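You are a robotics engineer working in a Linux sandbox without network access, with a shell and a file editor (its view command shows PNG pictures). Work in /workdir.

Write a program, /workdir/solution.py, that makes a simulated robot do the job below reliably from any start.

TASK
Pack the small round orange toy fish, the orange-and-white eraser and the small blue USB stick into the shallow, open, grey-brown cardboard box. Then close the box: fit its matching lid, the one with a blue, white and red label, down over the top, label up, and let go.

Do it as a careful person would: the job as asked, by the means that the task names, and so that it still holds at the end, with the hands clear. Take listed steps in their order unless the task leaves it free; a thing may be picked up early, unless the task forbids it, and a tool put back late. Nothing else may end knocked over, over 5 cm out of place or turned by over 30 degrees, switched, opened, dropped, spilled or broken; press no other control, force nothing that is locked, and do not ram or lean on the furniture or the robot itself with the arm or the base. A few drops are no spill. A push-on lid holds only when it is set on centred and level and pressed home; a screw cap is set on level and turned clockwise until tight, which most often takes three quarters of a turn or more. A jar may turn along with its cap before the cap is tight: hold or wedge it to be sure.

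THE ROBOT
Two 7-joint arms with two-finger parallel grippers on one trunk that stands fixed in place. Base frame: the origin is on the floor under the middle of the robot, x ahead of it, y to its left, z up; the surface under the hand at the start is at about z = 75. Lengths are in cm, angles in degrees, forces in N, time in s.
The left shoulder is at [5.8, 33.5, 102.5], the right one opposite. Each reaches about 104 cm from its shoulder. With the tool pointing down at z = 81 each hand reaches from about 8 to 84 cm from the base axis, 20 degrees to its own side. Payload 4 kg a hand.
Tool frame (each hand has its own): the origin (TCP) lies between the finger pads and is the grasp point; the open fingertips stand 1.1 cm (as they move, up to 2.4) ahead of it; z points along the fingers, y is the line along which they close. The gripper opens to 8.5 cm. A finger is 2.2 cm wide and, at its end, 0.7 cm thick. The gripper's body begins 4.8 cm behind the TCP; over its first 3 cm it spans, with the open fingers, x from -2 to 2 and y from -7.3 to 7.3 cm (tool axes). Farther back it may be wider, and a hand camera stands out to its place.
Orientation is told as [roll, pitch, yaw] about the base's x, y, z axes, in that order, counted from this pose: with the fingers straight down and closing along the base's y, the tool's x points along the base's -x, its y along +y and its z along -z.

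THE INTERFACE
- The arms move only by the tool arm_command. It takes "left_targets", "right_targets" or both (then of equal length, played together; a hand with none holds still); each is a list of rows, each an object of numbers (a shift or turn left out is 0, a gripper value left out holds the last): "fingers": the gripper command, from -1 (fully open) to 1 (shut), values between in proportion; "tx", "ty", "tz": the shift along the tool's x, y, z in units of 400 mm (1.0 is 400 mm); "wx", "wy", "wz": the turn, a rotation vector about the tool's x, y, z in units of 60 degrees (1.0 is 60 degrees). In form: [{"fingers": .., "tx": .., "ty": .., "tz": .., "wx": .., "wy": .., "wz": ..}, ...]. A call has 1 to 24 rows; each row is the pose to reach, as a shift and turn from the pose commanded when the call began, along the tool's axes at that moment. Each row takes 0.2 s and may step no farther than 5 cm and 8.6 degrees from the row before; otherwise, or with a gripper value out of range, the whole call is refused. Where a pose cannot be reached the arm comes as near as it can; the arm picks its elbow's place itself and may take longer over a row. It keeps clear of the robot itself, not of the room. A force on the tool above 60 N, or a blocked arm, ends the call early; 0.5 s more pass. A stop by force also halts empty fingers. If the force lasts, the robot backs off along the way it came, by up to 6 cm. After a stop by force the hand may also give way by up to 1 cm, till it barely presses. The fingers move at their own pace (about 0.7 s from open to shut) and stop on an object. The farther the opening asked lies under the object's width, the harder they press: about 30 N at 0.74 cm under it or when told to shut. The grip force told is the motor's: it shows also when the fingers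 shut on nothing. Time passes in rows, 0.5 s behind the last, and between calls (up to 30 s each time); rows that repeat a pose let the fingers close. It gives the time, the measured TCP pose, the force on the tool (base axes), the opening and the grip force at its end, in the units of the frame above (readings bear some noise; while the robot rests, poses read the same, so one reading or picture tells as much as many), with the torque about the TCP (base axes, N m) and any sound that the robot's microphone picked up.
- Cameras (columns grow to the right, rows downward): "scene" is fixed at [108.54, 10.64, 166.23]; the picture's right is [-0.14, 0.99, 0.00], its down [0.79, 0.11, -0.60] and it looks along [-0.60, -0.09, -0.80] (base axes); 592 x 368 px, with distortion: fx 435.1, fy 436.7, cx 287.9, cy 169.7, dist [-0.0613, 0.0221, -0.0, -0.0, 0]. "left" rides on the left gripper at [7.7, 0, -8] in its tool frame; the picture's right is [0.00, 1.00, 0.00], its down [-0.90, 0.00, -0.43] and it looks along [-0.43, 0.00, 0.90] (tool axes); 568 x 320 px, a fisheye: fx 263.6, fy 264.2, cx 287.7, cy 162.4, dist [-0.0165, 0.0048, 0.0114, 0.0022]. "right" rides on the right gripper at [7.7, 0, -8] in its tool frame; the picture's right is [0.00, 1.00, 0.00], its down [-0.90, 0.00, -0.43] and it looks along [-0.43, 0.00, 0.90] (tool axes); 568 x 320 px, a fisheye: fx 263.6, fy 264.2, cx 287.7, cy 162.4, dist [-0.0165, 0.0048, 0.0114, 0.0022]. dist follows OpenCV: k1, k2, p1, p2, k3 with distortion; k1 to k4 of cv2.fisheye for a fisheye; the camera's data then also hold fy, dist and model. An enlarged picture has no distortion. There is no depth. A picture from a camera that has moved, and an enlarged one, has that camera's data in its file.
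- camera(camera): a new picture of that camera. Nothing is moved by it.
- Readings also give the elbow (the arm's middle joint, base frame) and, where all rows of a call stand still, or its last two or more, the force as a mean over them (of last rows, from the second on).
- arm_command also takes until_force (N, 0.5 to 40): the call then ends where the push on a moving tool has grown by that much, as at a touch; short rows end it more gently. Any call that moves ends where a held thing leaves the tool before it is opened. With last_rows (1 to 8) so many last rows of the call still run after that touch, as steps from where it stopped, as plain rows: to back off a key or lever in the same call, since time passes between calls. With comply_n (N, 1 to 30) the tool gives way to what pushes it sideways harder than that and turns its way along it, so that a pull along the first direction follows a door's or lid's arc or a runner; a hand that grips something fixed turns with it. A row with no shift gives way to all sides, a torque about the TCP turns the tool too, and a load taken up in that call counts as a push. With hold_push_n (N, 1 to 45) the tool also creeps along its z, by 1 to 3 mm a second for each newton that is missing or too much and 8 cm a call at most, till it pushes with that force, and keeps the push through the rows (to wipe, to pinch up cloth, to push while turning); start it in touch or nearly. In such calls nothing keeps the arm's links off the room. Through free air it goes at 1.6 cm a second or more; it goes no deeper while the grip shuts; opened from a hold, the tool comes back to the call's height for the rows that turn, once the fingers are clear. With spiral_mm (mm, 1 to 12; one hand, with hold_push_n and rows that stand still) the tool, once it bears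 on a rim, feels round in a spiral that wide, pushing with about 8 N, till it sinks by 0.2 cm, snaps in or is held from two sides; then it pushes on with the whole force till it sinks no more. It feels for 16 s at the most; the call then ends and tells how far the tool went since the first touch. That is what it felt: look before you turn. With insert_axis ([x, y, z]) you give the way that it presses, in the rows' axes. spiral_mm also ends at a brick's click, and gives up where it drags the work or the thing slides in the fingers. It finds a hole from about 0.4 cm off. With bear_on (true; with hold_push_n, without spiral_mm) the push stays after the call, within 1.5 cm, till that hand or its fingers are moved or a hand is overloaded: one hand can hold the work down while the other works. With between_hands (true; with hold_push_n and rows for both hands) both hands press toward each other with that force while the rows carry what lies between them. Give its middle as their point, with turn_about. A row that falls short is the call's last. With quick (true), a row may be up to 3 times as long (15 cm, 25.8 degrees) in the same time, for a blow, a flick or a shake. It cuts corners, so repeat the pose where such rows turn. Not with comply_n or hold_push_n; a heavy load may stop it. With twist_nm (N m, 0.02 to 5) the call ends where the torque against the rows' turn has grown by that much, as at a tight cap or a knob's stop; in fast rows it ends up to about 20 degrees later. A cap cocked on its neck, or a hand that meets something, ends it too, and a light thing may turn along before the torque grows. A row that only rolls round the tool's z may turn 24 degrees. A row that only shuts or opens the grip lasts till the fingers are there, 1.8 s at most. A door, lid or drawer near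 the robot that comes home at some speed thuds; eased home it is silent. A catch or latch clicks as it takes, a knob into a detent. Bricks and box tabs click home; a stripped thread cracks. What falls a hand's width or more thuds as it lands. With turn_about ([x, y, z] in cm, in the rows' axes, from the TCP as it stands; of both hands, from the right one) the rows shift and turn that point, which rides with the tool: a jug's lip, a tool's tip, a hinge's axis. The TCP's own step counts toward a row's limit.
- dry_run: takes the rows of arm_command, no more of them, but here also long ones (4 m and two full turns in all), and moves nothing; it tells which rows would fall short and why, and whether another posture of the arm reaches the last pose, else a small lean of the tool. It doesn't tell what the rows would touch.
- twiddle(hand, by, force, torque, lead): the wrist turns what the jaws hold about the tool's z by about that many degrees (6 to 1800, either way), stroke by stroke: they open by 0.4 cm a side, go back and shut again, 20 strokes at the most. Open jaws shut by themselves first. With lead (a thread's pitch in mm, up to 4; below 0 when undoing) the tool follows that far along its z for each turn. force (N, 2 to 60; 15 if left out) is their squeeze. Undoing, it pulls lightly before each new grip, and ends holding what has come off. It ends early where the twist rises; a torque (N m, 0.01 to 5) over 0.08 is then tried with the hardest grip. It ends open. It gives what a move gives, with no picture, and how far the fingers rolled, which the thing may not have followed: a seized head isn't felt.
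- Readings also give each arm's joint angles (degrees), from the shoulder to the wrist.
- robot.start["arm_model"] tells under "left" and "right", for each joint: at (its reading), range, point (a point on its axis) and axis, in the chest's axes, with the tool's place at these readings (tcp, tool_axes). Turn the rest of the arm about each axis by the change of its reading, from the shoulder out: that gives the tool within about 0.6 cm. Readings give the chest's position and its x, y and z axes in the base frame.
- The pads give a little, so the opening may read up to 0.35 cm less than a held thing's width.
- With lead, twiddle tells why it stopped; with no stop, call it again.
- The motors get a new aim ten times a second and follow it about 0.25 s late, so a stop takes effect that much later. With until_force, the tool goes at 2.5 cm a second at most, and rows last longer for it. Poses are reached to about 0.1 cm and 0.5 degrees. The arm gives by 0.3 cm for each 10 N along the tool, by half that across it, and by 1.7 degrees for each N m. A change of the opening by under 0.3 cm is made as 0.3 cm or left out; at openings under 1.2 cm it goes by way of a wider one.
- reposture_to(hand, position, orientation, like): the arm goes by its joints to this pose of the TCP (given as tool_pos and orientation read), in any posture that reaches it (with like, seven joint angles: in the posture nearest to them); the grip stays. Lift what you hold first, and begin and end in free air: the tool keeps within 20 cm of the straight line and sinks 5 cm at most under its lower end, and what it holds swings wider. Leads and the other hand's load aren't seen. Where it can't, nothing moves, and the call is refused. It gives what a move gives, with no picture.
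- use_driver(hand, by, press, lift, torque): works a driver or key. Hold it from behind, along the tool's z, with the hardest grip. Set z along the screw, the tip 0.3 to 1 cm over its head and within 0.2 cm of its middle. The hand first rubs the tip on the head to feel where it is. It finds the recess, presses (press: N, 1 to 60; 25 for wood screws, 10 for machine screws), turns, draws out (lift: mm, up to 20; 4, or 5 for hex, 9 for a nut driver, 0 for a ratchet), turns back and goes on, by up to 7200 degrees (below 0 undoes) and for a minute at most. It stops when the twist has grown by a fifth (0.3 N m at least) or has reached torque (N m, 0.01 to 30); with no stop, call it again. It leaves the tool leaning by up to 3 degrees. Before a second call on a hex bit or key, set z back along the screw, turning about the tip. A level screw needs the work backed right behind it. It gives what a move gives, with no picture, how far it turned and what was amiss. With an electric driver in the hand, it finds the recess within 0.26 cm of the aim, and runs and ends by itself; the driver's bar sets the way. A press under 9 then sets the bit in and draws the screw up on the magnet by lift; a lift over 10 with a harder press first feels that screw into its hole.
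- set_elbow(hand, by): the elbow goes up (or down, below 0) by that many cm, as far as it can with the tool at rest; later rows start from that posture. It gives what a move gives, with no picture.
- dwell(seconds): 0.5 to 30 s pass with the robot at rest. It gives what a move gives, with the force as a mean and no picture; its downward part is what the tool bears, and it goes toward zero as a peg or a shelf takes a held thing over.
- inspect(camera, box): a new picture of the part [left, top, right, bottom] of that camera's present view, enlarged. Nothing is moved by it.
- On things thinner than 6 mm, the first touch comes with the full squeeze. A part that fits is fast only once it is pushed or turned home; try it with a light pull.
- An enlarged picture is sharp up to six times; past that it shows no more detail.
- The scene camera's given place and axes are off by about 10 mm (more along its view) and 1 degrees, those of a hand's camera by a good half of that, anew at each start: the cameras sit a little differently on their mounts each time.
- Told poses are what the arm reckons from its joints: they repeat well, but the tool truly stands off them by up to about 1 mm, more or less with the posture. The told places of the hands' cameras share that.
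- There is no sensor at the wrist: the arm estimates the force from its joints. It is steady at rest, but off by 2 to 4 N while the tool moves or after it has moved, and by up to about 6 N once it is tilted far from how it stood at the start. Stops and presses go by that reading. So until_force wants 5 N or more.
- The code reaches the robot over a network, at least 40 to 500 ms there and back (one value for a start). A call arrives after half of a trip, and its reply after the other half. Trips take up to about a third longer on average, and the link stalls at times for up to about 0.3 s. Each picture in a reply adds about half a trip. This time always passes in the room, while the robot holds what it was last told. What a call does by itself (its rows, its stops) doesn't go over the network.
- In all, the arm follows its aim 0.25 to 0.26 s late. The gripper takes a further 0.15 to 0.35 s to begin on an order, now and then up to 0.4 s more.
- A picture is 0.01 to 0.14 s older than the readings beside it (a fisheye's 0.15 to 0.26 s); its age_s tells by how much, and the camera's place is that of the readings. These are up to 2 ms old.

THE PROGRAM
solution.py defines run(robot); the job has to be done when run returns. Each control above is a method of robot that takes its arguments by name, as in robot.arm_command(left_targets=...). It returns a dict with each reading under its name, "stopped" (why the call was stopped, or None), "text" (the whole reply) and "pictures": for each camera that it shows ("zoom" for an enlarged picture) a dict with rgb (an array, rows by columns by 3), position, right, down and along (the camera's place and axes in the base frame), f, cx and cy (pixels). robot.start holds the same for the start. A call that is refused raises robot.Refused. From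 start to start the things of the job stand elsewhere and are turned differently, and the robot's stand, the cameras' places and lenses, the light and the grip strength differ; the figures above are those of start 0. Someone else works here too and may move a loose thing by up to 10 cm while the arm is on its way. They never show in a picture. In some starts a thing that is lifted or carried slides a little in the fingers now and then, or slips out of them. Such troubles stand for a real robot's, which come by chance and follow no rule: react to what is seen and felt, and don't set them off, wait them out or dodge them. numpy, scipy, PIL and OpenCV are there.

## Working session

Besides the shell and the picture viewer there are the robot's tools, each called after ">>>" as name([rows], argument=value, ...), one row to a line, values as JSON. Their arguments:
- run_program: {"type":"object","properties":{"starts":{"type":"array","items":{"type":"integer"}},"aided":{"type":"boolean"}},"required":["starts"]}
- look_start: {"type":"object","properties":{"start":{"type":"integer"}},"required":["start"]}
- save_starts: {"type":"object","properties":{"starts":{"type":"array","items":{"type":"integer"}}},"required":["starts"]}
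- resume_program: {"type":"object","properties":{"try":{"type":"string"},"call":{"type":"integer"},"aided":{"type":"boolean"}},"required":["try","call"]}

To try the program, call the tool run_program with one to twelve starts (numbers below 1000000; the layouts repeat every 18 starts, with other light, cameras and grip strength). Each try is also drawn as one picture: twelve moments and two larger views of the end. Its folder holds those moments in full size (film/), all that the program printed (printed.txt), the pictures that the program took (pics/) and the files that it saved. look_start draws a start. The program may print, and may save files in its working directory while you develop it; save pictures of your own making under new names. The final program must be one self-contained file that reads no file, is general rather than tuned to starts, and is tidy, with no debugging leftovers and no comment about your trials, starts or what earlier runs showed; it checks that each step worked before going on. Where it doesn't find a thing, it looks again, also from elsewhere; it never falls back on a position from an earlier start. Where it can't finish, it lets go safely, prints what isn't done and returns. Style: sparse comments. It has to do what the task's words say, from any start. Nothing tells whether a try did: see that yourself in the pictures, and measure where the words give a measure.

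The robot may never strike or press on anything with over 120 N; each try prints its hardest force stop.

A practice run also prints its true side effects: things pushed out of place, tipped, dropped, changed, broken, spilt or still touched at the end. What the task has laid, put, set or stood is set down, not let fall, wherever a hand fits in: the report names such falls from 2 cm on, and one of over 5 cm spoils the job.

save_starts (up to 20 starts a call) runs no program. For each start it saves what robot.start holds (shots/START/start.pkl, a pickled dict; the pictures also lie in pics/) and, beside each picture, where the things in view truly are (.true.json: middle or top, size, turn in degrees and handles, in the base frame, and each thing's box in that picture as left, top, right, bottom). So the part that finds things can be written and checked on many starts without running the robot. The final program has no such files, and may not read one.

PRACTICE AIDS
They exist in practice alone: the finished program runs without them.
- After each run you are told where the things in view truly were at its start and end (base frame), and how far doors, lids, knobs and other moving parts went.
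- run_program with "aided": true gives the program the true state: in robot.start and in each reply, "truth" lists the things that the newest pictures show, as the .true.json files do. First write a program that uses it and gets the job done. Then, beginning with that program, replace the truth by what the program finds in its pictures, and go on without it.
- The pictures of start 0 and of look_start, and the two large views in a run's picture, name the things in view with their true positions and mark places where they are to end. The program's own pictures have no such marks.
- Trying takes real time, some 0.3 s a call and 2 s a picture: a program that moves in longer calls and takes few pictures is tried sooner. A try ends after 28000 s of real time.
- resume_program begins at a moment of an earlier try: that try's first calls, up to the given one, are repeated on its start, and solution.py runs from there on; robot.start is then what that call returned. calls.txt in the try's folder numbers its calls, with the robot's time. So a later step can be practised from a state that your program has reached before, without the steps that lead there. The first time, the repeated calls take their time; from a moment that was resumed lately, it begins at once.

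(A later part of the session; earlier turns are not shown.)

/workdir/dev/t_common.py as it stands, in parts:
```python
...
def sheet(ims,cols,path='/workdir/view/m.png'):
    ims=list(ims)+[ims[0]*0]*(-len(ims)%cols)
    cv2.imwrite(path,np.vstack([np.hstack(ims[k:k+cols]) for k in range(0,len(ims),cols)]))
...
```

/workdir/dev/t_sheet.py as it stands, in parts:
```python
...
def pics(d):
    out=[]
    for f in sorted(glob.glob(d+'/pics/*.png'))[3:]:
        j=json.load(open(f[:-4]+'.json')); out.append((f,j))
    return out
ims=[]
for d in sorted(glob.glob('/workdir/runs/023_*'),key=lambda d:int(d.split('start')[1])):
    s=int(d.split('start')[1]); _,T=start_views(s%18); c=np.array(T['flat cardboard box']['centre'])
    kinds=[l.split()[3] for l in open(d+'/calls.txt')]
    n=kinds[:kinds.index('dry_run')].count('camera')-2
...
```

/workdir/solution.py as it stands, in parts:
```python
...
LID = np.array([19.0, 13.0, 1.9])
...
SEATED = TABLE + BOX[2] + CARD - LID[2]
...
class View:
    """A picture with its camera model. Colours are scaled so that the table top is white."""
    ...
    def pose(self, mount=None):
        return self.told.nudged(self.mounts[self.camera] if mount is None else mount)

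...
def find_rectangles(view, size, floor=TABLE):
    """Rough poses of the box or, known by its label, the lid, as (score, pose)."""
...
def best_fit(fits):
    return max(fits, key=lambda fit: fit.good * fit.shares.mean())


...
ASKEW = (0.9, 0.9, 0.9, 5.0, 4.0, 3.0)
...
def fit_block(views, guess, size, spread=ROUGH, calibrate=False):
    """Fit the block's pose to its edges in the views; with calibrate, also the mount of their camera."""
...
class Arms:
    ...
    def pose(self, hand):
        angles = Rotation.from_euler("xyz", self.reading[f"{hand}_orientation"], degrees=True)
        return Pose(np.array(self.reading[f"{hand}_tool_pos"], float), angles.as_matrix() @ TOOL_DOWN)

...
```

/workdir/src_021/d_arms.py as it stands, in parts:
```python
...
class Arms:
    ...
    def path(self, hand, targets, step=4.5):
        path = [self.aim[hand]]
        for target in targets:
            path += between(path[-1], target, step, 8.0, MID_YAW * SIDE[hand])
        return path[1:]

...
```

View /workdir/view/m.png

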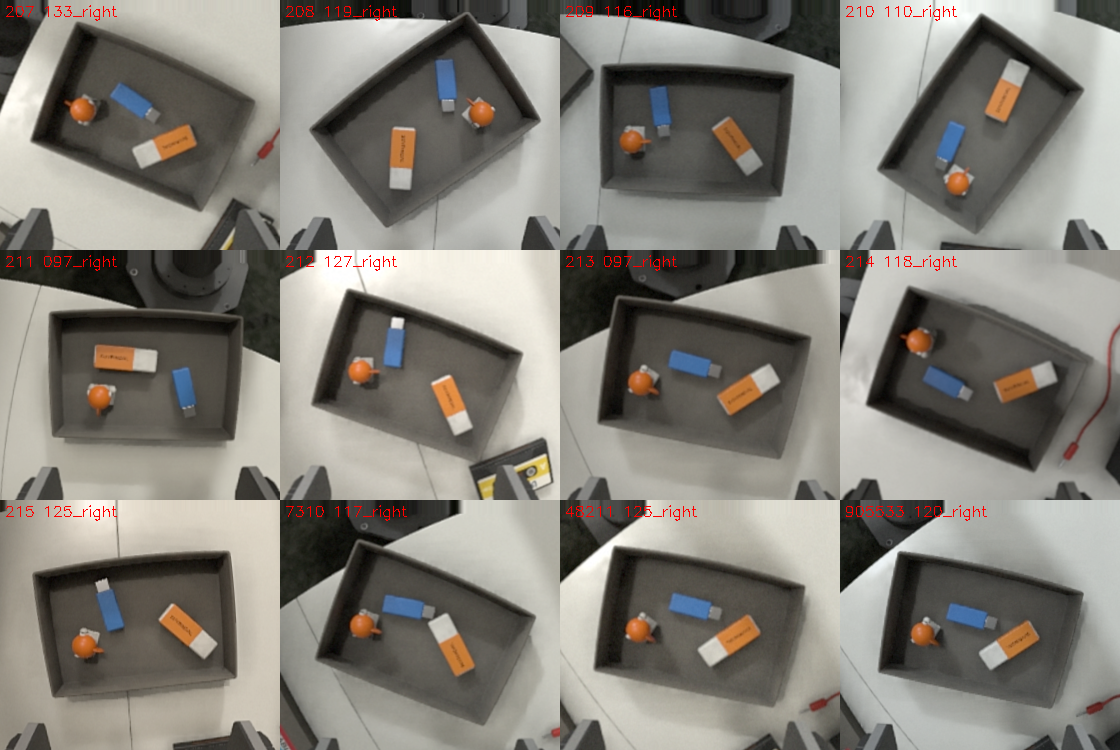

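View /workdir/view/m2.png

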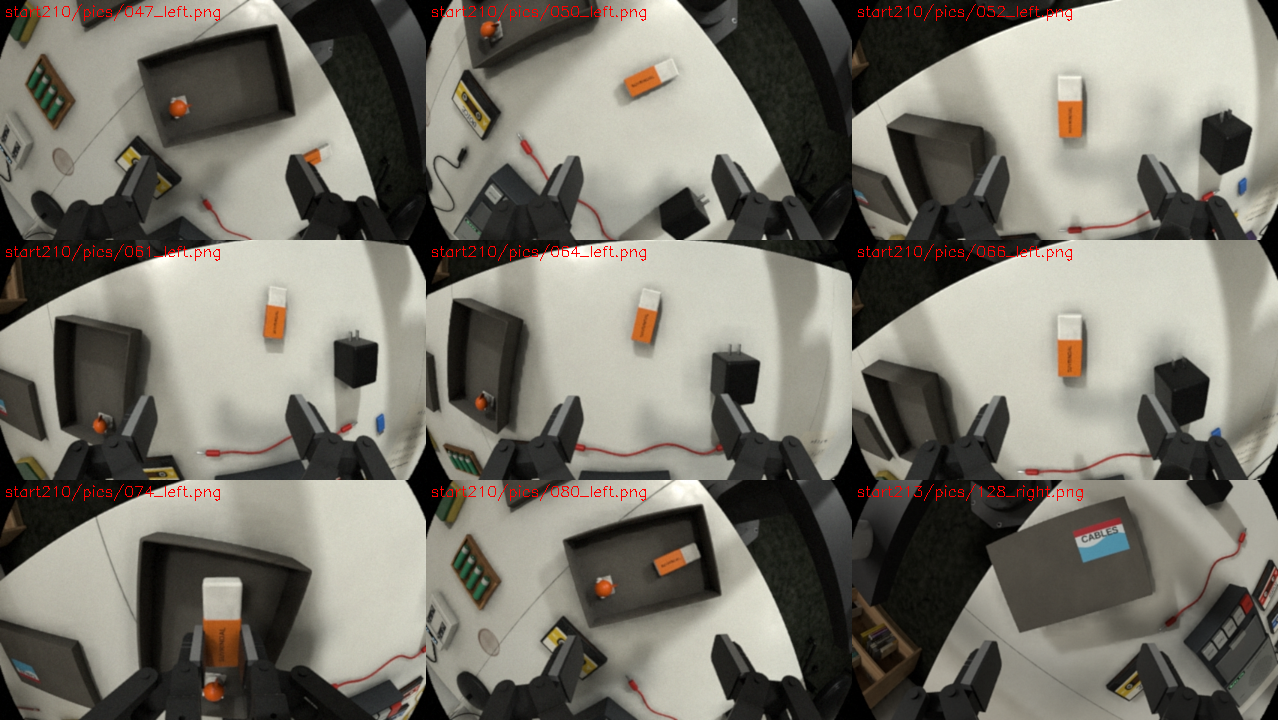

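```bash
cd /workdir/dev && cat > t_213.py <<'E'
from t_common import *
for n in ('128','163'):
    f=f'/workdir/runs/023_start213/pics/{n}_right'
    j=json.load(open(f+'.json')); j['rgb']=cv2.imread(f+'.png')[...,::-1]
    v=View(j,'right',{'right':np.zeros(6)})
    fit=best_fit(fit_block([v],p,LID,ASKEW) for _,p in find_rectangles(v,LID,SEATED+1)[:2])
    print(n,fit.pose.p,round(fit.pose.tilt,1),fit.shares)
E
python3 t_213.py; cmp ../solution.py ../final_v1.py; python3 -c "print([(s,s%18) for s in (3006,3007,3009,3010,3011,3012,3014,3015,3017,3019,3022,3023)])"
```

```text
128 [49.48 -8.2  78.  ] 5.3 [0.77]
163 [48.24 -8.48 77.24] 0.5 [0.75]
[(3006, 0), (3007, 1), (3009, 3), (3010, 4), (3011, 5), (3012, 6), (3014, 8), (3015, 9), (3017, 11), (3019, 13), (3022, 16), (3023, 17)]
```

>>> run_program(starts=[3006,3007,3009,3010,3011,3012,3014,3015,3017,3019,3022,3023])

```text
start 3006: the program ran to its end; ended at 294 s after 163 calls; force stops 0; side effects: none; picture: runs/024_start3006/film.png
truly, at the start (base frame, cm): toy fish middle [60.3, 0.2, 76.5], turned -140.0 degrees; flat cardboard box middle [46.8, 3.4, 76.9], turned 107.0 degrees; eraser middle [60.9, 8.7, 75.6], turned 120.0 degrees; usb stick middle [72.1, 38.3, 75.4], turned -70.0 degrees; cardboard box lid middle [49.2, -36.7, 75.9], turned 107.0 degrees; spare power adapter middle [57.0, 28.0, 77.6], turned -90.0 degrees; patch lead middle [69.3, 17.9, 75.3]; recorder record key middle [75.5, 18.4, 80.6], slid to -0.0 (shut 0.0, open 0.3); patch lead plug middle [69.7, 29.8, 75.5], turned -171.0 degrees; recorder play key middle [75.5, 15.7, 80.6], slid to -0.0 (shut 0.0, open 0.3); recorder rewind key middle [75.5, 13.0, 80.6], slid to -0.0 (shut 0.0, open 0.3); recorder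 forward key middle [75.5, 10.3, 80.6], slid to -0.0 (shut 0.0, open 0.3); patch lead plug middle [68.1, 5.7, 75.5], turned -11.0 degrees; recorder stop key middle [75.5, 7.6, 80.6], slid to -0.0 (shut 0.0, open 0.3); recorder lid middle [82.7, 13.0, 80.8], turned to -0.0 degrees (shut 0.0, open 95.0); cassette middle [71.5, -5.0, 75.6], turned -87.0 degrees
truly, at the end (base frame, cm): flat cardboard box middle [47.0, 3.3, 76.9], turned 105.0 degrees; cardboard box lid middle [46.9, 3.3, 78.1], turned 105.0 degrees; studio headphones middle [48.2, 74.5, 79.2], turned -66.0 degrees; pencil middle [69.0, -65.0, 75.4], turned -87.0 degrees; wireless headset middle [70.7, 80.4, 79.0], turned -66.0 degrees; spare power adapter middle [57.0, 28.0, 77.6], turned -90.0 degrees
truly, parts that move: recorder record key slides from 0 (shut) to 3 (open) mm: -0 at the start, -0 to -0 on the way, -0 at the end; recorder play key slides from 0 (shut) to 3 (open) mm: -0 at the start, -0 to -0 on the way, -0 at the end; recorder rewind key slides from 0 (shut) to 3 (open) mm: -0 at the start, -0 to -0 on the way, -0 at the end; recorder forward key slides from 0 (shut) to 3 (open) mm: -0 at the start, -0 to -0 on the way, -0 at the end; recorder stop key slides from 0 (shut) to 3 (open) mm: -0 at the start, -0 to -0 on the way, -0 at the end; recorder lid turns from 0 (shut) to 95 (open) degrees: -0 at the start, -0 to -0 on the way, -0 at the end; tape head slides from 0 (shut) to 3 (open) mm: -0 at the start, -0 to -0 on the way, -0 at the end; notebook cover turns from 0 (shut) to 178 (open) degrees: -0 at the start, -0 to -0 on the way, -0 at the end
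Done.

start 3007: the program ran to its end; ended at 236 s after 125 calls; force stops 0; side effects: none; picture: runs/024_start3007/film.png
truly, at the start (base frame, cm): toy fish middle [57.6, 4.6, 76.5], turned 180.0 degrees; flat cardboard box middle [53.0, -11.5, 76.9], turned 5.0 degrees; eraser middle [63.9, 11.4, 75.6], turned -150.0 degrees; usb stick middle [72.1, 38.3, 75.4], turned -70.0 degrees; cardboard box lid middle [49.2, -31.5, 75.9], turned 131.0 degrees; spare power adapter middle [57.0, 28.0, 77.6], turned -90.0 degrees; rechargeable battery middle [78.0, -26.9, 76.1], turned -90.0 degrees; rechargeable battery middle [78.0, -29.5, 76.1], turned -90.0 degrees; rechargeable battery middle [78.0, -24.3, 76.1], turned -90.0 degrees; rechargeable battery middle [78.0, -32.1, 76.1], turned -90.0 degrees; wooden tray middle [78.0, -28.0, 75.6], turned -90.0 degrees; sponge middle [74.0, -45.0, 76.6]; cassette middle [71.5, -5.0, 75.6], turned -87.0 degrees; patch lead middle [69.3, 17.9, 75.3]; recorder record key middle [75.5, 18.4, 80.6], slid to -0.0 (shut 0.0, open 0.3); recorder play key middle [75.5, 15.7, 80.6], slid to -0.0 (shut 0.0, open 0.3)
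truly, at the end (base frame, cm): flat cardboard box middle [54.1, -12.6, 76.9], turned 5.0 degrees; cardboard box lid middle [54.0, -12.6, 78.1], turned -175.0 degrees; studio headphones middle [48.2, 74.5, 79.2], turned -66.0 degrees; pencil middle [69.0, -65.0, 75.4], turned -87.0 degrees; wireless headset middle [70.7, 80.4, 79.0], turned -66.0 degrees; spare power adapter middle [57.0, 28.0, 77.6], turned -90.0 degrees
truly, parts that move: recorder record key slides from 0 (shut) to 3 (open) mm: -0 at the start, -0 to -0 on the way, -0 at the end; recorder play key slides from 0 (shut) to 3 (open) mm: -0 at the start, -0 to -0 on the way, -0 at the end; recorder stop key slides from 0 (shut) to 3 (open) mm: -0 at the start, -0 to -0 on the way, -0 at the end; recorder forward key slides from 0 (shut) to 3 (open) mm: -0 at the start, -0 to -0 on the way, -0 at the end; recorder rewind key slides from 0 (shut) to 3 (open) mm: -0 at the start, -0 to -0 on the way, -0 at the end; recorder lid turns from 0 (shut) to 95 (open) degrees: -0 at the start, -0 to -0 on the way, -0 at the end; tape head slides from 0 (shut) to 3 (open) mm: -0 at the start, -0 to -0 on the way, -0 at the end; left spring contact slides from 0 (shut) to 3 (open) mm: -0 at the start, -0 to -0 on the way, -0 at the end
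Done.

start 3009: the program ran to its end; ended at 234 s after 128 calls; force stops 0; side effects: none; picture: runs/024_start3009/film.png
truly, at the start (base frame, cm): toy fish middle [47.1, 35.3, 76.5], turned 116.0 degrees; flat cardboard box middle [49.3, -19.3, 76.9], turned -101.0 degrees; eraser middle [60.3, 1.6, 75.6], turned 91.0 degrees; usb stick middle [72.1, 38.3, 75.4], turned -70.0 degrees; cardboard box lid middle [51.0, -40.8, 75.9], turned -24.0 degrees; spare power adapter middle [57.0, 28.0, 77.6], turned -90.0 degrees; recorder play key middle [75.5, 15.7, 80.6], slid to -0.0 (shut 0.0, open 0.3); recorder rewind key middle [75.5, 13.0, 80.6], slid to -0.0 (shut 0.0, open 0.3); patch lead middle [69.3, 17.9, 75.3]; patch lead plug middle [68.1, 5.7, 75.5], turned -11.0 degrees; recorder record key middle [75.5, 18.4, 80.6], slid to -0.0 (shut 0.0, open 0.3); recorder forward key middle [75.5, 10.3, 80.6], slid to -0.0 (shut 0.0, open 0.3); recorder stop key middle [75.5, 7.6, 80.6], slid to -0.0 (shut 0.0, open 0.3); patch lead plug middle [69.7, 29.8, 75.5], turned -171.0 degrees; recorder lid middle [82.7, 13.0, 80.8], turned to -0.0 degrees (shut 0.0, open 95.0); cassette middle [71.5, -5.0, 75.6], turned -87.0 degrees
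truly, at the end (base frame, cm): flat cardboard box middle [50.3, -18.3, 76.9], turned -101.0 degrees; usb stick middle [48.9, -14.5, 75.8], turned 68.0 degrees; cardboard box lid middle [50.2, -18.3, 78.1], turned -101.0 degrees; studio headphones middle [48.2, 74.5, 79.2], turned -66.0 degrees; pencil middle [69.0, -65.0, 75.4], turned -87.0 degrees
truly, parts that move: recorder play key slides from 0 (shut) to 3 (open) mm: -0 at the start, -0 to -0 on the way, -0 at the end; recorder rewind key slides from 0 (shut) to 3 (open) mm: -0 at the start, -0 to -0 on the way, -0 at the end; recorder record key slides from 0 (shut) to 3 (open) mm: -0 at the start, -0 to -0 on the way, -0 at the end; recorder forward key slides from 0 (shut) to 3 (open) mm: -0 at the start, -0 to -0 on the way, -0 at the end; recorder stop key slides from 0 (shut) to 3 (open) mm: -0 at the start, -0 to -0 on the way, -0 at the end; recorder lid turns from 0 (shut) to 95 (open) degrees: -0 at the start, -0 to -0 on the way, -0 at the end; notebook cover turns from 0 (shut) to 178 (open) degrees: -0 at the start, -0 to -0 on the way, -0 at the end; right spring contact slides from 0 (shut) to 3 (open) mm: -0 at the start, -0 to -0 on the way, -0 at the end
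Done.

start 3010: the program ran to its end; ended at 303 s after 162 calls; force stops 0; side effects: none; picture: runs/024_start3010/film.png
truly, at the start (base frame, cm): toy fish middle [47.6, -3.1, 76.5], turned 120.0 degrees; flat cardboard box middle [57.6, -28.4, 76.9], turned 126.0 degrees; eraser middle [63.4, -10.0, 75.6], turned -13.0 degrees; usb stick middle [77.1, 28.3, 75.4], turned -70.0 degrees; cardboard box lid middle [63.7, -57.1, 75.9], turned 87.0 degrees; spare power adapter middle [62.0, 18.0, 77.6], turned -90.0 degrees; patch lead plug middle [73.1, -4.3, 75.5], turned -11.0 degrees
truly, at the end (base frame, cm): toy fish middle [62.4, -32.1, 76.9], turned 35.0 degrees; flat cardboard box middle [57.7, -28.0, 76.9], turned 125.0 degrees; eraser middle [57.3, -24.3, 76.0], turned -7.0 degrees; cardboard box lid middle [57.7, -28.1, 78.1], turned 125.0 degrees; studio headphones middle [53.2, 64.5, 79.2], turned -66.0 degrees
truly, parts that move: notebook cover turns from 0 (shut) to 178 (open) degrees: -0 at the start, -0 to -0 on the way, -0 at the end; recorder stop key slides from 0 (shut) to 3 (open) mm: -0 at the start, -0 to -0 on the way, -0 at the end; recorder forward key slides from 0 (shut) to 3 (open) mm: -0 at the start, -0 to -0 on the way, -0 at the end; recorder rewind key slides from 0 (shut) to 3 (open) mm: -0 at the start, -0 to -0 on the way, -0 at the end; recorder play key slides from 0 (shut) to 3 (open) mm: -0 at the start, -0 to -0 on the way, -0 at the end; recorder record key slides from 0 (shut) to 3 (open) mm: -0 at the start, -0 to -0 on the way, -0 at the end; recorder lid turns from 0 (shut) to 95 (open) degrees: -0 at the start, -0 to -0 on the way, -0 at the end; left spring contact slides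 from 0 (shut) to 3 (open) mm: -0 at the start, -0 to -0 on the way, -0 at the end
Done.

start 3011: the program ran to its end; ended at 332 s after 153 calls; force stops 0; side effects: usb stick was let fall 4 cm into its place; picture: runs/024_start3011/film.png
truly, at the start (base frame, cm): toy fish middle [54.9, 0.3, 76.5], turned -166.0 degrees; flat cardboard box middle [54.3, -17.4, 76.9], turned 179.0 degrees; eraser middle [63.4, 27.8, 75.6], turned 24.0 degrees; usb stick middle [72.1, 28.3, 75.4], turned -70.0 degrees; cardboard box lid middle [51.0, -37.2, 75.9], turned 5.0 degrees; spare power adapter middle [57.0, 18.0, 77.6], turned -90.0 degrees; cassette middle [71.5, -15.0, 75.6], turned -87.0 degrees; patch lead plug middle [68.1, -4.3, 75.5], turned -11.0 degrees; rechargeable battery middle [78.0, -34.3, 76.1], turned -90.0 degrees; rechargeable battery middle [78.0, -36.9, 76.1], turned -90.0 degrees; wooden tray middle [78.0, -38.0, 75.6], turned -90.0 degrees; rechargeable battery middle [78.0, -39.5, 76.1], turned -90.0 degrees; recorder stop key middle [75.5, -2.4, 80.6], slid to -0.0 (shut 0.0, open 0.3); rechargeable battery middle [78.0, -42.1, 76.1], turned -90.0 degrees; recorder forward key middle [75.5, 0.3, 80.6], slid to -0.0 (shut 0.0, open 0.3); patch lead plug middle [69.7, 19.8, 75.5], turned -171.0 degrees
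truly, at the end (base frame, cm): flat cardboard box middle [55.4, -16.3, 76.9], turned 179.0 degrees; cardboard box lid middle [55.3, -16.3, 78.1], turned -1.0 degrees; studio headphones middle [48.2, 64.5, 79.2], turned -66.0 degrees; pencil middle [69.0, -75.0, 75.4], turned -87.0 degrees; sponge middle [74.0, -55.0, 76.6]
truly, parts that move: recorder stop key slides from 0 (shut) to 3 (open) mm: -0 at the start, -0 to -0 on the way, -0 at the end; recorder forward key slides from 0 (shut) to 3 (open) mm: -0 at the start, -0 to -0 on the way, -0 at the end; C6 piano key turns from 0 (shut) to 3 (open) degrees: -0 at the start, -0 to -0 on the way, -0 at the end; B5 piano key turns from 0 (shut) to 3 (open) degrees: -0 at the start, -0 to -0 on the way, -0 at the end; A5 piano key turns from 0 (shut) to 3 (open) degrees: -0 at the start, -0 to -0 on the way, -0 at the end; recorder rewind key slides from 0 (shut) to 3 (open) mm: -0 at the start, -0 to -0 on the way, -0 at the end; recorder play key slides from 0 (shut) to 3 (open) mm: -0 at the start, -0 to -0 on the way, -0 at the end; recorder record key slides from 0 (shut) to 3 (open) mm: -0 at the start, -0 to -0 on the way, -0 at the end
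Done.

start 3012: the program ran to its end; ended at 265 s after 127 calls; force stops 0; side effects: none; picture: runs/024_start3012/film.png
truly, at the start (base frame, cm): toy fish middle [63.5, 24.8, 76.5], turned -15.0 degrees; flat cardboard box middle [59.4, -16.4, 76.9], turned 83.0 degrees; eraser middle [55.6, 11.5, 75.6], turned -10.0 degrees; usb stick middle [77.1, 28.3, 75.4], turned -70.0 degrees; cardboard box lid middle [51.4, -60.3, 75.9], turned 107.0 degrees; spare power adapter middle [62.0, 18.0, 77.6], turned -90.0 degrees; patch lead plug middle [74.7, 19.8, 75.5], turned -171.0 degrees; patch lead middle [74.3, 7.9, 75.3]; recorder record key middle [80.5, 8.4, 80.6], slid to -0.0 (shut 0.0, open 0.3); recorder play key middle [80.5, 5.7, 80.6], slid to -0.0 (shut 0.0, open 0.3); recorder rewind key middle [80.5, 3.0, 80.6], slid to -0.0 (shut 0.0, open 0.3); recorder forward key middle [80.5, 0.3, 80.6], slid to -0.0 (shut 0.0, open 0.3); patch lead plug middle [73.1, -4.3, 75.5], turned -11.0 degrees; recorder stop key middle [80.5, -2.4, 80.6], slid to -0.0 (shut 0.0, open 0.3)
truly, at the end (base frame, cm): flat cardboard box middle [60.4, -15.2, 76.9], turned 83.0 degrees; eraser middle [61.4, -19.0, 76.0], turned -12.0 degrees; usb stick middle [63.3, -14.1, 75.8], turned -153.0 degrees; cardboard box lid middle [60.3, -15.3, 78.1], turned 83.0 degrees; studio headphones middle [53.2, 64.5, 79.2], turned -66.0 degrees
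truly, parts that move: recorder record key slides from 0 (shut) to 3 (open) mm: -0 at the start, -0 to -0 on the way, -0 at the end; recorder play key slides from 0 (shut) to 3 (open) mm: -0 at the start, -0 to -0 on the way, -0 at the end; recorder rewind key slides from 0 (shut) to 3 (open) mm: -0 at the start, -0 to -0 on the way, -0 at the end; recorder forward key slides from 0 (shut) to 3 (open) mm: -0 at the start, -0 to -0 on the way, -0 at the end; recorder stop key slides from 0 (shut) to 3 (open) mm: -0 at the start, -0 to -0 on the way, -0 at the end; notebook cover turns from 0 (shut) to 178 (open) degrees: -0 at the start, -0 to -0 on the way, -0 at the end; recorder lid turns from 0 (shut) to 95 (open) degrees: -0 at the start, -0 to -0 on the way, -0 at the end; tape head slides from 0 (shut) to 3 (open) mm: -0 at the start, -0 to -0 on the way, -0 at the end
Done.

start 3014: the program ran to its end; ended at 287 s after 131 calls; force stops 0; side effects: none; picture: runs/024_start3014/film.png
truly, at the start (base frame, cm): toy fish middle [54.8, 31.0, 76.5], turned -122.0 degrees; flat cardboard box middle [58.3, -0.6, 76.9], turned 79.0 degrees; eraser middle [58.3, 13.3, 75.6], turned -30.0 degrees; usb stick middle [72.1, 33.3, 75.4], turned -70.0 degrees; cardboard box lid middle [54.3, -45.2, 75.9], turned 46.0 degrees; spare power adapter middle [57.0, 23.0, 77.6], turned -90.0 degrees; patch lead plug middle [69.7, 24.8, 75.5], turned -171.0 degrees; recorder record key middle [75.5, 13.4, 80.6], slid to -0.0 (shut 0.0, open 0.3); patch lead middle [69.3, 12.9, 75.3]; recorder play key middle [75.5, 10.7, 80.6], slid to -0.0 (shut 0.0, open 0.3); patch lead plug middle [82.2, 35.2, 75.5], turned -81.0 degrees; recorder rewind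 key middle [75.5, 8.0, 80.6], slid to -0.0 (shut 0.0, open 0.3); cassette middle [84.0, 24.5, 75.6], turned -82.0 degrees; recorder forward key middle [75.5, 5.3, 80.6], slid to -0.0 (shut 0.0, open 0.3); music sheet middle [83.0, 48.5, 75.0], its own corners [[74.4, 58.1, 75.0], [71.1, 43.6, 75.0], [91.6, 38.9, 75.1], [94.9, 53.3, 75.1]], 100% lying open; recorder stop key middle [75.5, 2.6, 80.6], slid to -0.0 (shut 0.0, open 0.3)
truly, at the end (base frame, cm): flat cardboard box middle [59.5, 0.4, 76.9], turned 78.0 degrees; cardboard box lid middle [59.4, 0.4, 78.1], turned 78.0 degrees; studio headphones middle [48.2, 69.5, 79.2], turned -66.0 degrees; pencil middle [69.0, -70.0, 75.4], turned -87.0 degrees
truly, parts that move: recorder record key slides from 0 (shut) to 3 (open) mm: -0 at the start, -0 to -0 on the way, -0 at the end; recorder play key slides from 0 (shut) to 3 (open) mm: -0 at the start, -0 to -0 on the way, -0 at the end; recorder rewind key slides from 0 (shut) to 3 (open) mm: -0 at the start, -0 to -0 on the way, -0 at the end; recorder forward key slides from 0 (shut) to 3 (open) mm: -0 at the start, -0 to -0 on the way, -0 at the end; recorder stop key slides from 0 (shut) to 3 (open) mm: -0 at the start, -0 to -0 on the way, -0 at the end; notebook cover turns from 0 (shut) to 178 (open) degrees: -0 at the start, -0 to -0 on the way, -0 at the end; recorder lid turns from 0 (shut) to 95 (open) degrees: -0 at the start, -0 to -0 on the way, -0 at the end; tape head slides from 0 (shut) to 3 (open) mm: -0 at the start, -0 to -0 on the way, -0 at the end
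Done.

start 3015: the program ran to its end; ended at 232 s after 125 calls; force stops 0; side effects: none; picture: runs/024_start3015/film.png
truly, at the start (base frame, cm): toy fish middle [60.6, 30.1, 76.5], turned 130.0 degrees; flat cardboard box middle [54.5, -2.3, 76.9], turned 5.0 degrees; eraser middle [55.3, 11.0, 75.6], turned -131.0 degrees; usb stick middle [72.1, 33.3, 75.4], turned -70.0 degrees; cardboard box lid middle [48.4, -26.5, 75.9], turned -45.0 degrees; spare power adapter middle [57.0, 23.0, 77.6], turned -90.0 degrees; cassette middle [71.5, -10.0, 75.6], turned -87.0 degrees; patch lead plug middle [68.1, 0.7, 75.5], turned -11.0 degrees; patch lead plug middle [69.7, 24.8, 75.5], turned -171.0 degrees; recorder stop key middle [75.5, 2.6, 80.6], slid to -0.0 (shut 0.0, open 0.3); patch lead middle [69.3, 12.9, 75.3]; recorder record key middle [75.5, 13.4, 80.6], slid to -0.0 (shut 0.0, open 0.3); recorder forward key middle [75.5, 5.3, 80.6], slid to -0.0 (shut 0.0, open 0.3); recorder play key middle [75.5, 10.7, 80.6], slid to -0.0 (shut 0.0, open 0.3); recorder rewind key middle [75.5, 8.0, 80.6], slid to -0.0 (shut 0.0, open 0.3); microphone plug middle [82.6, -7.5, 75.6], turned -90.0 degrees
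truly, at the end (base frame, cm): flat cardboard box middle [55.5, -3.5, 76.9], turned 5.0 degrees; cardboard box lid middle [55.4, -3.5, 78.1], turned 5.0 degrees; studio headphones middle [48.2, 69.5, 79.2], turned -66.0 degrees; pencil middle [69.0, -70.0, 75.4], turned -87.0 degrees; wireless headset middle [70.7, 75.4, 79.0], turned -66.0 degrees
truly, parts that move: recorder stop key slides from 0 (shut) to 3 (open) mm: -0 at the start, -0 to -0 on the way, -0 at the end; recorder record key slides from 0 (shut) to 3 (open) mm: -0 at the start, -0 to -0 on the way, -0 at the end; recorder forward key slides from 0 (shut) to 3 (open) mm: -0 at the start, -0 to -0 on the way, -0 at the end; recorder play key slides from 0 (shut) to 3 (open) mm: -0 at the start, -0 to -0 on the way, -0 at the end; recorder rewind key slides from 0 (shut) to 3 (open) mm: -0 at the start, -0 to -0 on the way, -0 at the end; recorder lid turns from 0 (shut) to 95 (open) degrees: -0 at the start, -0 to -0 on the way, -0 at the end
Done.

start 3017: the program ran to its end; ended at 219 s after 126 calls; force stops 0; side effects: none; picture: runs/024_start3017/film.png
truly, at the start (base frame, cm): toy fish middle [54.2, 13.9, 76.5], turned -32.0 degrees; flat cardboard box middle [50.6, -5.6, 76.9], turned -81.0 degrees; eraser middle [47.3, 28.9, 75.6], turned 29.0 degrees; usb stick middle [72.1, 38.3, 75.4], turned -70.0 degrees; cardboard box lid middle [49.8, -28.6, 75.9], turned -171.0 degrees; spare power adapter middle [57.0, 28.0, 77.6], turned -90.0 degrees; cassette middle [71.5, -5.0, 75.6], turned -87.0 degrees; patch lead plug middle [68.1, 5.7, 75.5], turned -11.0 degrees
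truly, at the end (base frame, cm): flat cardboard box middle [51.8, -7.0, 76.9], turned -81.0 degrees; eraser middle [52.8, -2.1, 76.0], turned 49.0 degrees; cardboard box lid middle [51.7, -6.9, 78.1], turned 99.0 degrees; studio headphones middle [48.2, 74.5, 79.2], turned -66.0 degrees; pencil middle [69.0, -65.0, 75.4], turned -87.0 degrees; wireless headset middle [70.7, 80.4, 79.0], turned -66.0 degrees; spare power adapter middle [57.0, 28.0, 77.6], turned -90.0 degrees
truly, parts that move: right spring contact slides from 0 (shut) to 3 (open) mm: -0 at the start, -0 to -0 on the way, -0 at the end; recorder stop key slides from 0 (shut) to 3 (open) mm: -0 at the start, -0 to -0 on the way, -0 at the end; recorder forward key slides from 0 (shut) to 3 (open) mm: -0 at the start, -0 to -0 on the way, -0 at the end; recorder rewind key slides from 0 (shut) to 3 (open) mm: -0 at the start, -0 to -0 on the way, -0 at the end; recorder play key slides from 0 (shut) to 3 (open) mm: -0 at the start, -0 to -0 on the way, -0 at the end; recorder record key slides from 0 (shut) to 3 (open) mm: -0 at the start, -0 to -0 on the way, -0 at the end; recorder lid turns from 0 (shut) to 95 (open) degrees: -0 at the start, -0 to -0 on the way, -0 at the end; tape head slides from 0 (shut) to 3 (open) mm: -0 at the start, -0 to -0 on the way, -0 at the end
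Done.

start 3019: the program ran to its end; ended at 210 s after 117 calls; force stops 0; side effects: none; picture: runs/024_start3019/film.png
truly, at the start (base frame, cm): toy fish middle [48.5, 8.8, 76.5], turned -81.0 degrees; flat cardboard box middle [41.3, -6.3, 76.9], turned -74.0 degrees; eraser middle [58.7, -4.7, 75.6], turned 92.0 degrees; usb stick middle [67.1, 33.3, 75.4], turned -70.0 degrees; cardboard box lid middle [52.3, -40.9, 75.9], turned -80.0 degrees; spare power adapter middle [52.0, 23.0, 77.6], turned -90.0 degrees; cassette middle [66.5, -10.0, 75.6], turned -87.0 degrees; rechargeable battery middle [73.0, -29.3, 76.1], turned -90.0 degrees; rechargeable battery middle [73.0, -31.9, 76.1], turned -90.0 degrees; rechargeable battery middle [73.0, -34.5, 76.1], turned -90.0 degrees; wooden tray middle [73.0, -33.0, 75.6], turned -90.0 degrees; rechargeable battery middle [73.0, -37.1, 76.1], turned -90.0 degrees; patch lead plug middle [63.1, 0.7, 75.5], turned -11.0 degrees; recorder stop key middle [70.5, 2.6, 80.6], slid to -0.0 (shut 0.0, open 0.3); recorder record key middle [70.5, 13.4, 80.6], slid to -0.0 (shut 0.0, open 0.3); patch lead middle [64.3, 12.9, 75.3]
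truly, at the end (base frame, cm): flat cardboard box middle [42.3, -7.3, 76.9], turned -74.0 degrees; usb stick middle [41.8, -12.8, 75.8], turned -29.0 degrees; cardboard box lid middle [42.4, -7.2, 78.1], turned -74.0 degrees; studio headphones middle [43.2, 69.5, 79.2], turned -66.0 degrees; vape mouthpiece middle [45.9, 86.2, 75.6], turned 68.0 degrees; pencil middle [64.0, -70.0, 75.4], turned -87.0 degrees; wireless headset middle [65.7, 75.4, 79.0], turned -66.0 degrees; sponge middle [69.0, -50.0, 76.6]; C6 piano key middle [61.4, 88.5, 79.2], turned to -0.0 degrees (shut 0.0, open 3.0); B5 piano key middle [60.6, 90.6, 79.2], turned to -0.0 degrees (shut 0.0, open 3.0); coiled headphone cable middle [63.5, 87.5, 75.8]; A5 piano key middle [60.6, 93.1, 79.2], turned to -0.0 degrees (shut 0.0, open 3.0)
truly, parts that move: recorder stop key slides from 0 (shut) to 3 (open) mm: -0 at the start, -0 to -0 on the way, -0 at the end; recorder record key slides from 0 (shut) to 3 (open) mm: -0 at the start, -0 to -0 on the way, -0 at the end; right spring contact slides from 0 (shut) to 3 (open) mm: -0 at the start, -0 to -0 on the way, -0 at the end; C6 piano key turns from 0 (shut) to 3 (open) degrees: -0 at the start, -0 to -0 on the way, -0 at the end; B5 piano key turns from 0 (shut) to 3 (open) degrees: -0 at the start, -0 to -0 on the way, -0 at the end; A5 piano key turns from 0 (shut) to 3 (open) degrees: -0 at the start, -0 to -0 on the way, -0 at the end; recorder forward key slides from 0 (shut) to 3 (open) mm: -0 at the start, -0 to -0 on the way, -0 at the end; recorder rewind key slides from 0 (shut) to 3 (open) mm: -0 at the start, -0 to -0 on the way, -0 at the end
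Done.

start 3022: the program ran to its end; ended at 240 s after 131 calls; force stops 0; side effects: none; picture: runs/024_start3022/film.png
truly, at the start (base frame, cm): toy fish middle [62.7, -8.3, 76.5], turned 83.0 degrees; flat cardboard box middle [55.4, 5.5, 76.9], turned 176.0 degrees; eraser middle [55.4, 33.9, 75.6], turned 57.0 degrees; usb stick middle [72.1, 33.3, 75.4], turned -70.0 degrees; cardboard box lid middle [57.5, -45.6, 75.9], turned 3.0 degrees; spare power adapter middle [57.0, 23.0, 77.6], turned -90.0 degrees; cassette middle [71.5, -10.0, 75.6], turned -87.0 degrees; patch lead plug middle [68.1, 0.7, 75.5], turned -11.0 degrees; patch lead plug middle [69.7, 24.8, 75.5], turned -171.0 degrees; recorder record key middle [75.5, 13.4, 80.6], slid to -0.0 (shut 0.0, open 0.3); recorder stop key middle [75.5, 2.6, 80.6], slid to -0.0 (shut 0.0, open 0.3); patch lead middle [69.3, 12.9, 75.3]; recorder play key middle [75.5, 10.7, 80.6], slid to -0.0 (shut 0.0, open 0.3); recorder forward key middle [75.5, 5.3, 80.6], slid to -0.0 (shut 0.0, open 0.3); recorder rewind key middle [75.5, 8.0, 80.6], slid to -0.0 (shut 0.0, open 0.3); rechargeable battery middle [78.0, -29.3, 76.1], turned -90.0 degrees
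truly, at the end (base frame, cm): flat cardboard box middle [56.5, 6.3, 76.9], turned 176.0 degrees; cardboard box lid middle [56.4, 6.2, 78.1], turned -4.0 degrees; studio headphones middle [48.2, 69.5, 79.2], turned -66.0 degrees; pencil middle [69.0, -70.0, 75.4], turned -87.0 degrees
truly, parts that move: recorder record key slides from 0 (shut) to 3 (open) mm: -0 at the start, -0 to -0 on the way, -0 at the end; recorder stop key slides from 0 (shut) to 3 (open) mm: -0 at the start, -0 to -0 on the way, -0 at the end; recorder play key slides from 0 (shut) to 3 (open) mm: -0 at the start, -0 to -0 on the way, -0 at the end; recorder forward key slides from 0 (shut) to 3 (open) mm: -0 at the start, -0 to -0 on the way, -0 at the end; recorder rewind key slides from 0 (shut) to 3 (open) mm: -0 at the start, -0 to -0 on the way, -0 at the end; notebook cover turns from 0 (shut) to 178 (open) degrees: -0 at the start, -0 to -0 on the way, -0 at the end; right spring contact slides from 0 (shut) to 3 (open) mm: -0 at the start, -0 to -0 on the way, -0 at the end; left spring contact slides from 0 (shut) to 3 (open) mm: -0 at the start, -0 to -0 on the way, -0 at the end
Done.

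start 3023: the program ran to its end; ended at 219 s after 118 calls; force stops 0; side effects: none; picture: runs/024_start3023/film.png
truly, at the start (base frame, cm): toy fish middle [43.8, 9.3, 76.5], turned -26.0 degrees; flat cardboard box middle [54.1, -18.5, 76.9], turned 93.0 degrees; eraser middle [57.5, -3.0, 75.6], turned 88.0 degrees; usb stick middle [72.1, 33.3, 75.4], turned -70.0 degrees; cardboard box lid middle [45.9, -43.7, 75.9], turned -92.0 degrees; spare power adapter middle [57.0, 23.0, 77.6], turned -90.0 degrees; recorder record key middle [75.5, 13.4, 80.6], slid to -0.0 (shut 0.0, open 0.3); recorder play key middle [75.5, 10.7, 80.6], slid to -0.0 (shut 0.0, open 0.3); patch lead middle [69.3, 12.9, 75.3]; recorder rewind key middle [75.5, 8.0, 80.6], slid to -0.0 (shut 0.0, open 0.3); recorder forward key middle [75.5, 5.3, 80.6], slid to -0.0 (shut 0.0, open 0.3); patch lead plug middle [68.1, 0.7, 75.5], turned -11.0 degrees; recorder stop key middle [75.5, 2.6, 80.6], slid to -0.0 (shut 0.0, open 0.3); patch lead plug middle [69.7, 24.8, 75.5], turned -171.0 degrees; recorder lid middle [82.7, 8.0, 80.8], turned to -0.0 degrees (shut 0.0, open 95.0); cassette middle [71.5, -10.0, 75.6], turned -87.0 degrees
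truly, at the end (base frame, cm): toy fish middle [57.0, -25.0, 76.9], turned -10.0 degrees; flat cardboard box middle [55.1, -19.8, 76.9], turned 93.0 degrees; cardboard box lid middle [55.0, -19.8, 78.1], turned -87.0 degrees; studio headphones middle [48.2, 69.5, 79.2], turned -66.0 degrees; vape pen middle [45.9, 88.2, 75.6], turned 68.0 degrees; vape mouthpiece middle [50.9, 86.2, 75.6], turned 68.0 degrees; pencil middle [69.0, -70.0, 75.4], turned -87.0 degrees; wireless headset middle [70.7, 75.4, 79.0], turned -66.0 degrees
truly, parts that move: recorder record key slides from 0 (shut) to 3 (open) mm: -0 at the start, -0 to -0 on the way, -0 at the end; recorder play key slides from 0 (shut) to 3 (open) mm: -0 at the start, -0 to -0 on the way, -0 at the end; recorder rewind key slides from 0 (shut) to 3 (open) mm: -0 at the start, -0 to -0 on the way, -0 at the end; recorder forward key slides from 0 (shut) to 3 (open) mm: -0 at the start, -0 to -0 on the way, -0 at the end; recorder stop key slides from 0 (shut) to 3 (open) mm: -0 at the start, -0 to -0 on the way, -0 at the end; recorder lid turns from 0 (shut) to 95 (open) degrees: -0 at the start, -0 to -0 on the way, -0 at the end; notebook cover turns from 0 (shut) to 178 (open) degrees: -0 at the start, -0 to -0 on the way, -0 at the end
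Done.
```

```bash
cd /workdir && for d in runs/024_*; do echo -n "${d#runs/024_}: "; awk '{printf "%s", ($4=="camera"?"c":($4=="dry_run"?"D":($4=="arm_command"?".":"R")))}' $d/calls.txt; echo; done; cd dev; cat > t_sheet2.py <<'E'
from t_common import *
d='/workdir/runs/024_start3011'
P=sorted(glob.glob(d+'/pics/*.png'))[3:]
times=[l.split()[:2] for l in open(d+'/calls.txt') if 'camera' in l]
print(len(P),len(times))
ims=[]
for f,t in list(zip(P,times))[12:37]:
    im=cv2.resize(cv2.imread(f),(320,180),interpolation=cv2.INTER_AREA); im=((im/255.)**0.7*255).astype(np.uint8); cv2.putText(im,os.path.basename(f)[:-4]+' #'+' '.join(t),(4,16),0,0.5,(0,0,255),1); ims.append(im)
sheet(ims,5)
E
python3 t_sheet2.py
```

```text
start3006: ..c.c.c.c.c...c.c.c.c.c.c..c.....c....c.c.c.....c....c.c.c......c....c..c.c.c.c...ccD.......c.c.c.c.c...ccD....D.ccD..........c..ccD....D.ccD.........c...c......c.
start3007: ..c.c.c.c.c...c.c.c.c.c.c.c.....c....c.c.c.....c....c.c.c.....c....c..c.c.c.c.c..c...c.c.c.c..ccD....D.ccD..........c.c....c.
start3009: ..c.c.c.c.c...c.c.c.c.c.c.c......c....c...c.c.....c....c..c.c......c...c.c.c.....c....c.c.c.c.c..ccD....D.ccD..........c.c....c.
start3010: ..R.c.c.c.c.c...c.c.c.c.c..c.c..c..c......c....c.c.c.....c....c..c.c.....c....c...c.c.c.c.c..c...c.c.c.c...ccD....D.ccD..........c..ccD....D.ccD.........c.c....c.
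start3011: ..c.c.c.c.c...c.c.c.c.c....c.c.....c....c...c.c......c...c.c......c.c.c.c.....c....c..c.c......c...c.c.c.c.c..c..c.c.c.c..ccD....D.ccD..........c.c....c.
start3012: ..c.c.c.c.c...c.c.c.c.c.c.c.....c....c..c.c.....c....c..c.c.....c....c...c.c..c.c.c..c..c.c.c.c..ccD....D.ccD.........c.c....c.
start3014: ..c.c.c.c.c..c.c.c.c.c.c.c.....c....c.c.c.....c....c.c.c.....c....c..c.c..c.c..c..c...c.c.c.c...ccD....D.ccD..........c..c......c..
start3015: ..c.c.c.c.c...c.c.c.c.c.c.c.....c....c.c.c.....c....c.c.c.....c....c..c.c.c.c.c..c..c.c.c.c..ccD....D.ccD..........c.c....c..
start3017: ..c.c.c.c.c...c.c.c.c.c.c.c.....c....c.c.c.....c....c.c.c.....c....c..c.c..c.c.c..c...c.c.c.c..ccD....D.ccD..........c.c....c.
start3019: ..c.c.c.c.c...c.c.c.c.c.c.c.....c....c...c.c.....c....c...c.c.c.....c....c..c.c.c.c...ccD....D.ccD..........c.c....c.
start3022: ..c.c.c.c.c..c.c.c.c.c...c.c.....c....c....c.c.....c....c.c.c.....c....c...c.c.c.c.c..c..c.c.c.c..ccD....D.ccD..........c..c.....c.
start3023: ..c.c.c.c.c...c.c.c.c.c...c.c.c.....c....c.c.c.....c....c..c.c......c....c...c.c.c.c....ccD....D.ccD.........c.c....c.
45 45
```

View /workdir/view/m.png

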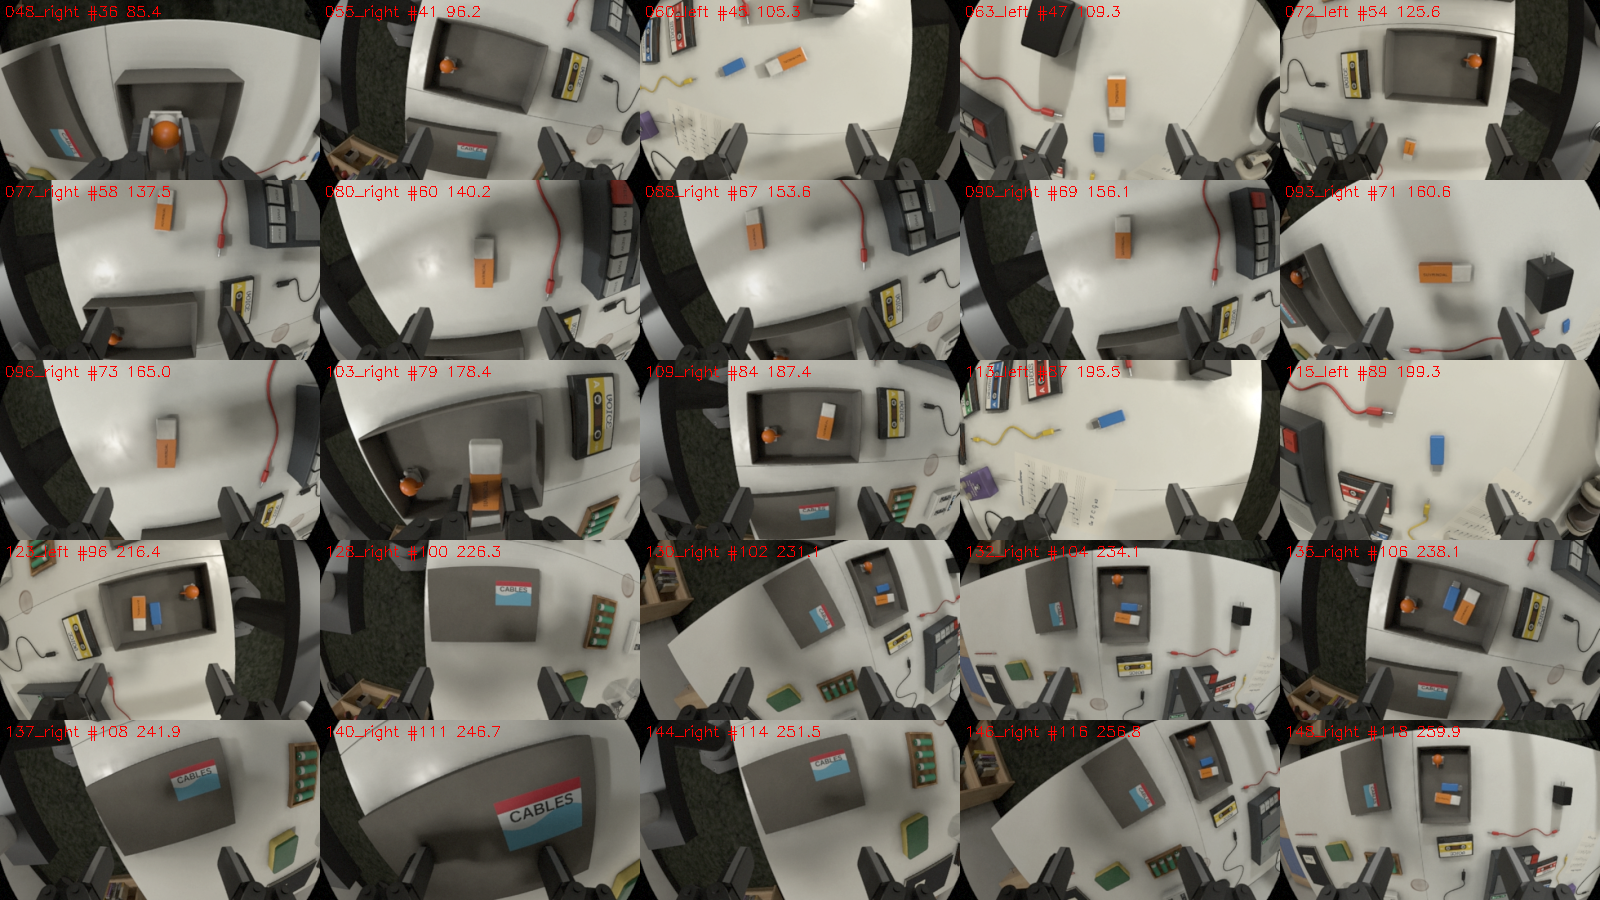

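```bash
cd /workdir/dev && sed -e 's/runs\/023_\*/runs\/024_*/' -e '/^ims=\[\]$/{x;s/^/x/;/xx/{x;Q};x}' t_sheet.py > t_sheet3.py && cat >> t_sheet3.py <<'E'
ims=[]
for s,a,b in ((3009,17,24),(3006,26,29),(3006,36,37),(3010,39,40)):
    d=f'/workdir/runs/024_start{s}'; P=sorted(glob.glob(d+'/pics/*.png'))[3:]
    times=[l.split()[:2] for l in open(d+'/calls.txt') if 'camera' in l]
    for f,t in list(zip(P,times))[a:b]:
        im=cv2.resize(cv2.imread(f),(320,180),interpolation=cv2.INTER_AREA); im=((im/255.)**0.7*255).astype(np.uint8); cv2.putText(im,f'{s} '+os.path.basename(f)[:-4]+' #'+' '.join(t),(4,16),0,0.5,(0,0,255),1); ims.append(im)
sheet(ims,4,'/workdir/view/m2.png')
E
python3 t_sheet3.py; sed -n 78,95p ../runs/024_start3006/calls.txt | tr '\n' ';'
```

```text
78 144.8 s arm_command;79 144.9 s camera;80 149.3 s arm_command;81 150.2 s arm_command;82 155.2 s arm_command;83 155.3 s camera;84 155.5 s camera;85 155.8 s dry_run;86 157.2 s arm_command;87 159.2 s arm_command;88 160.0 s arm_command;89 161.4 s arm_command;90 166.4 s arm_command;91 167.3 s arm_command;92 170.3 s arm_command;93 170.4 s camera;94 173.1 s arm_command;95 173.2 s camera;
```

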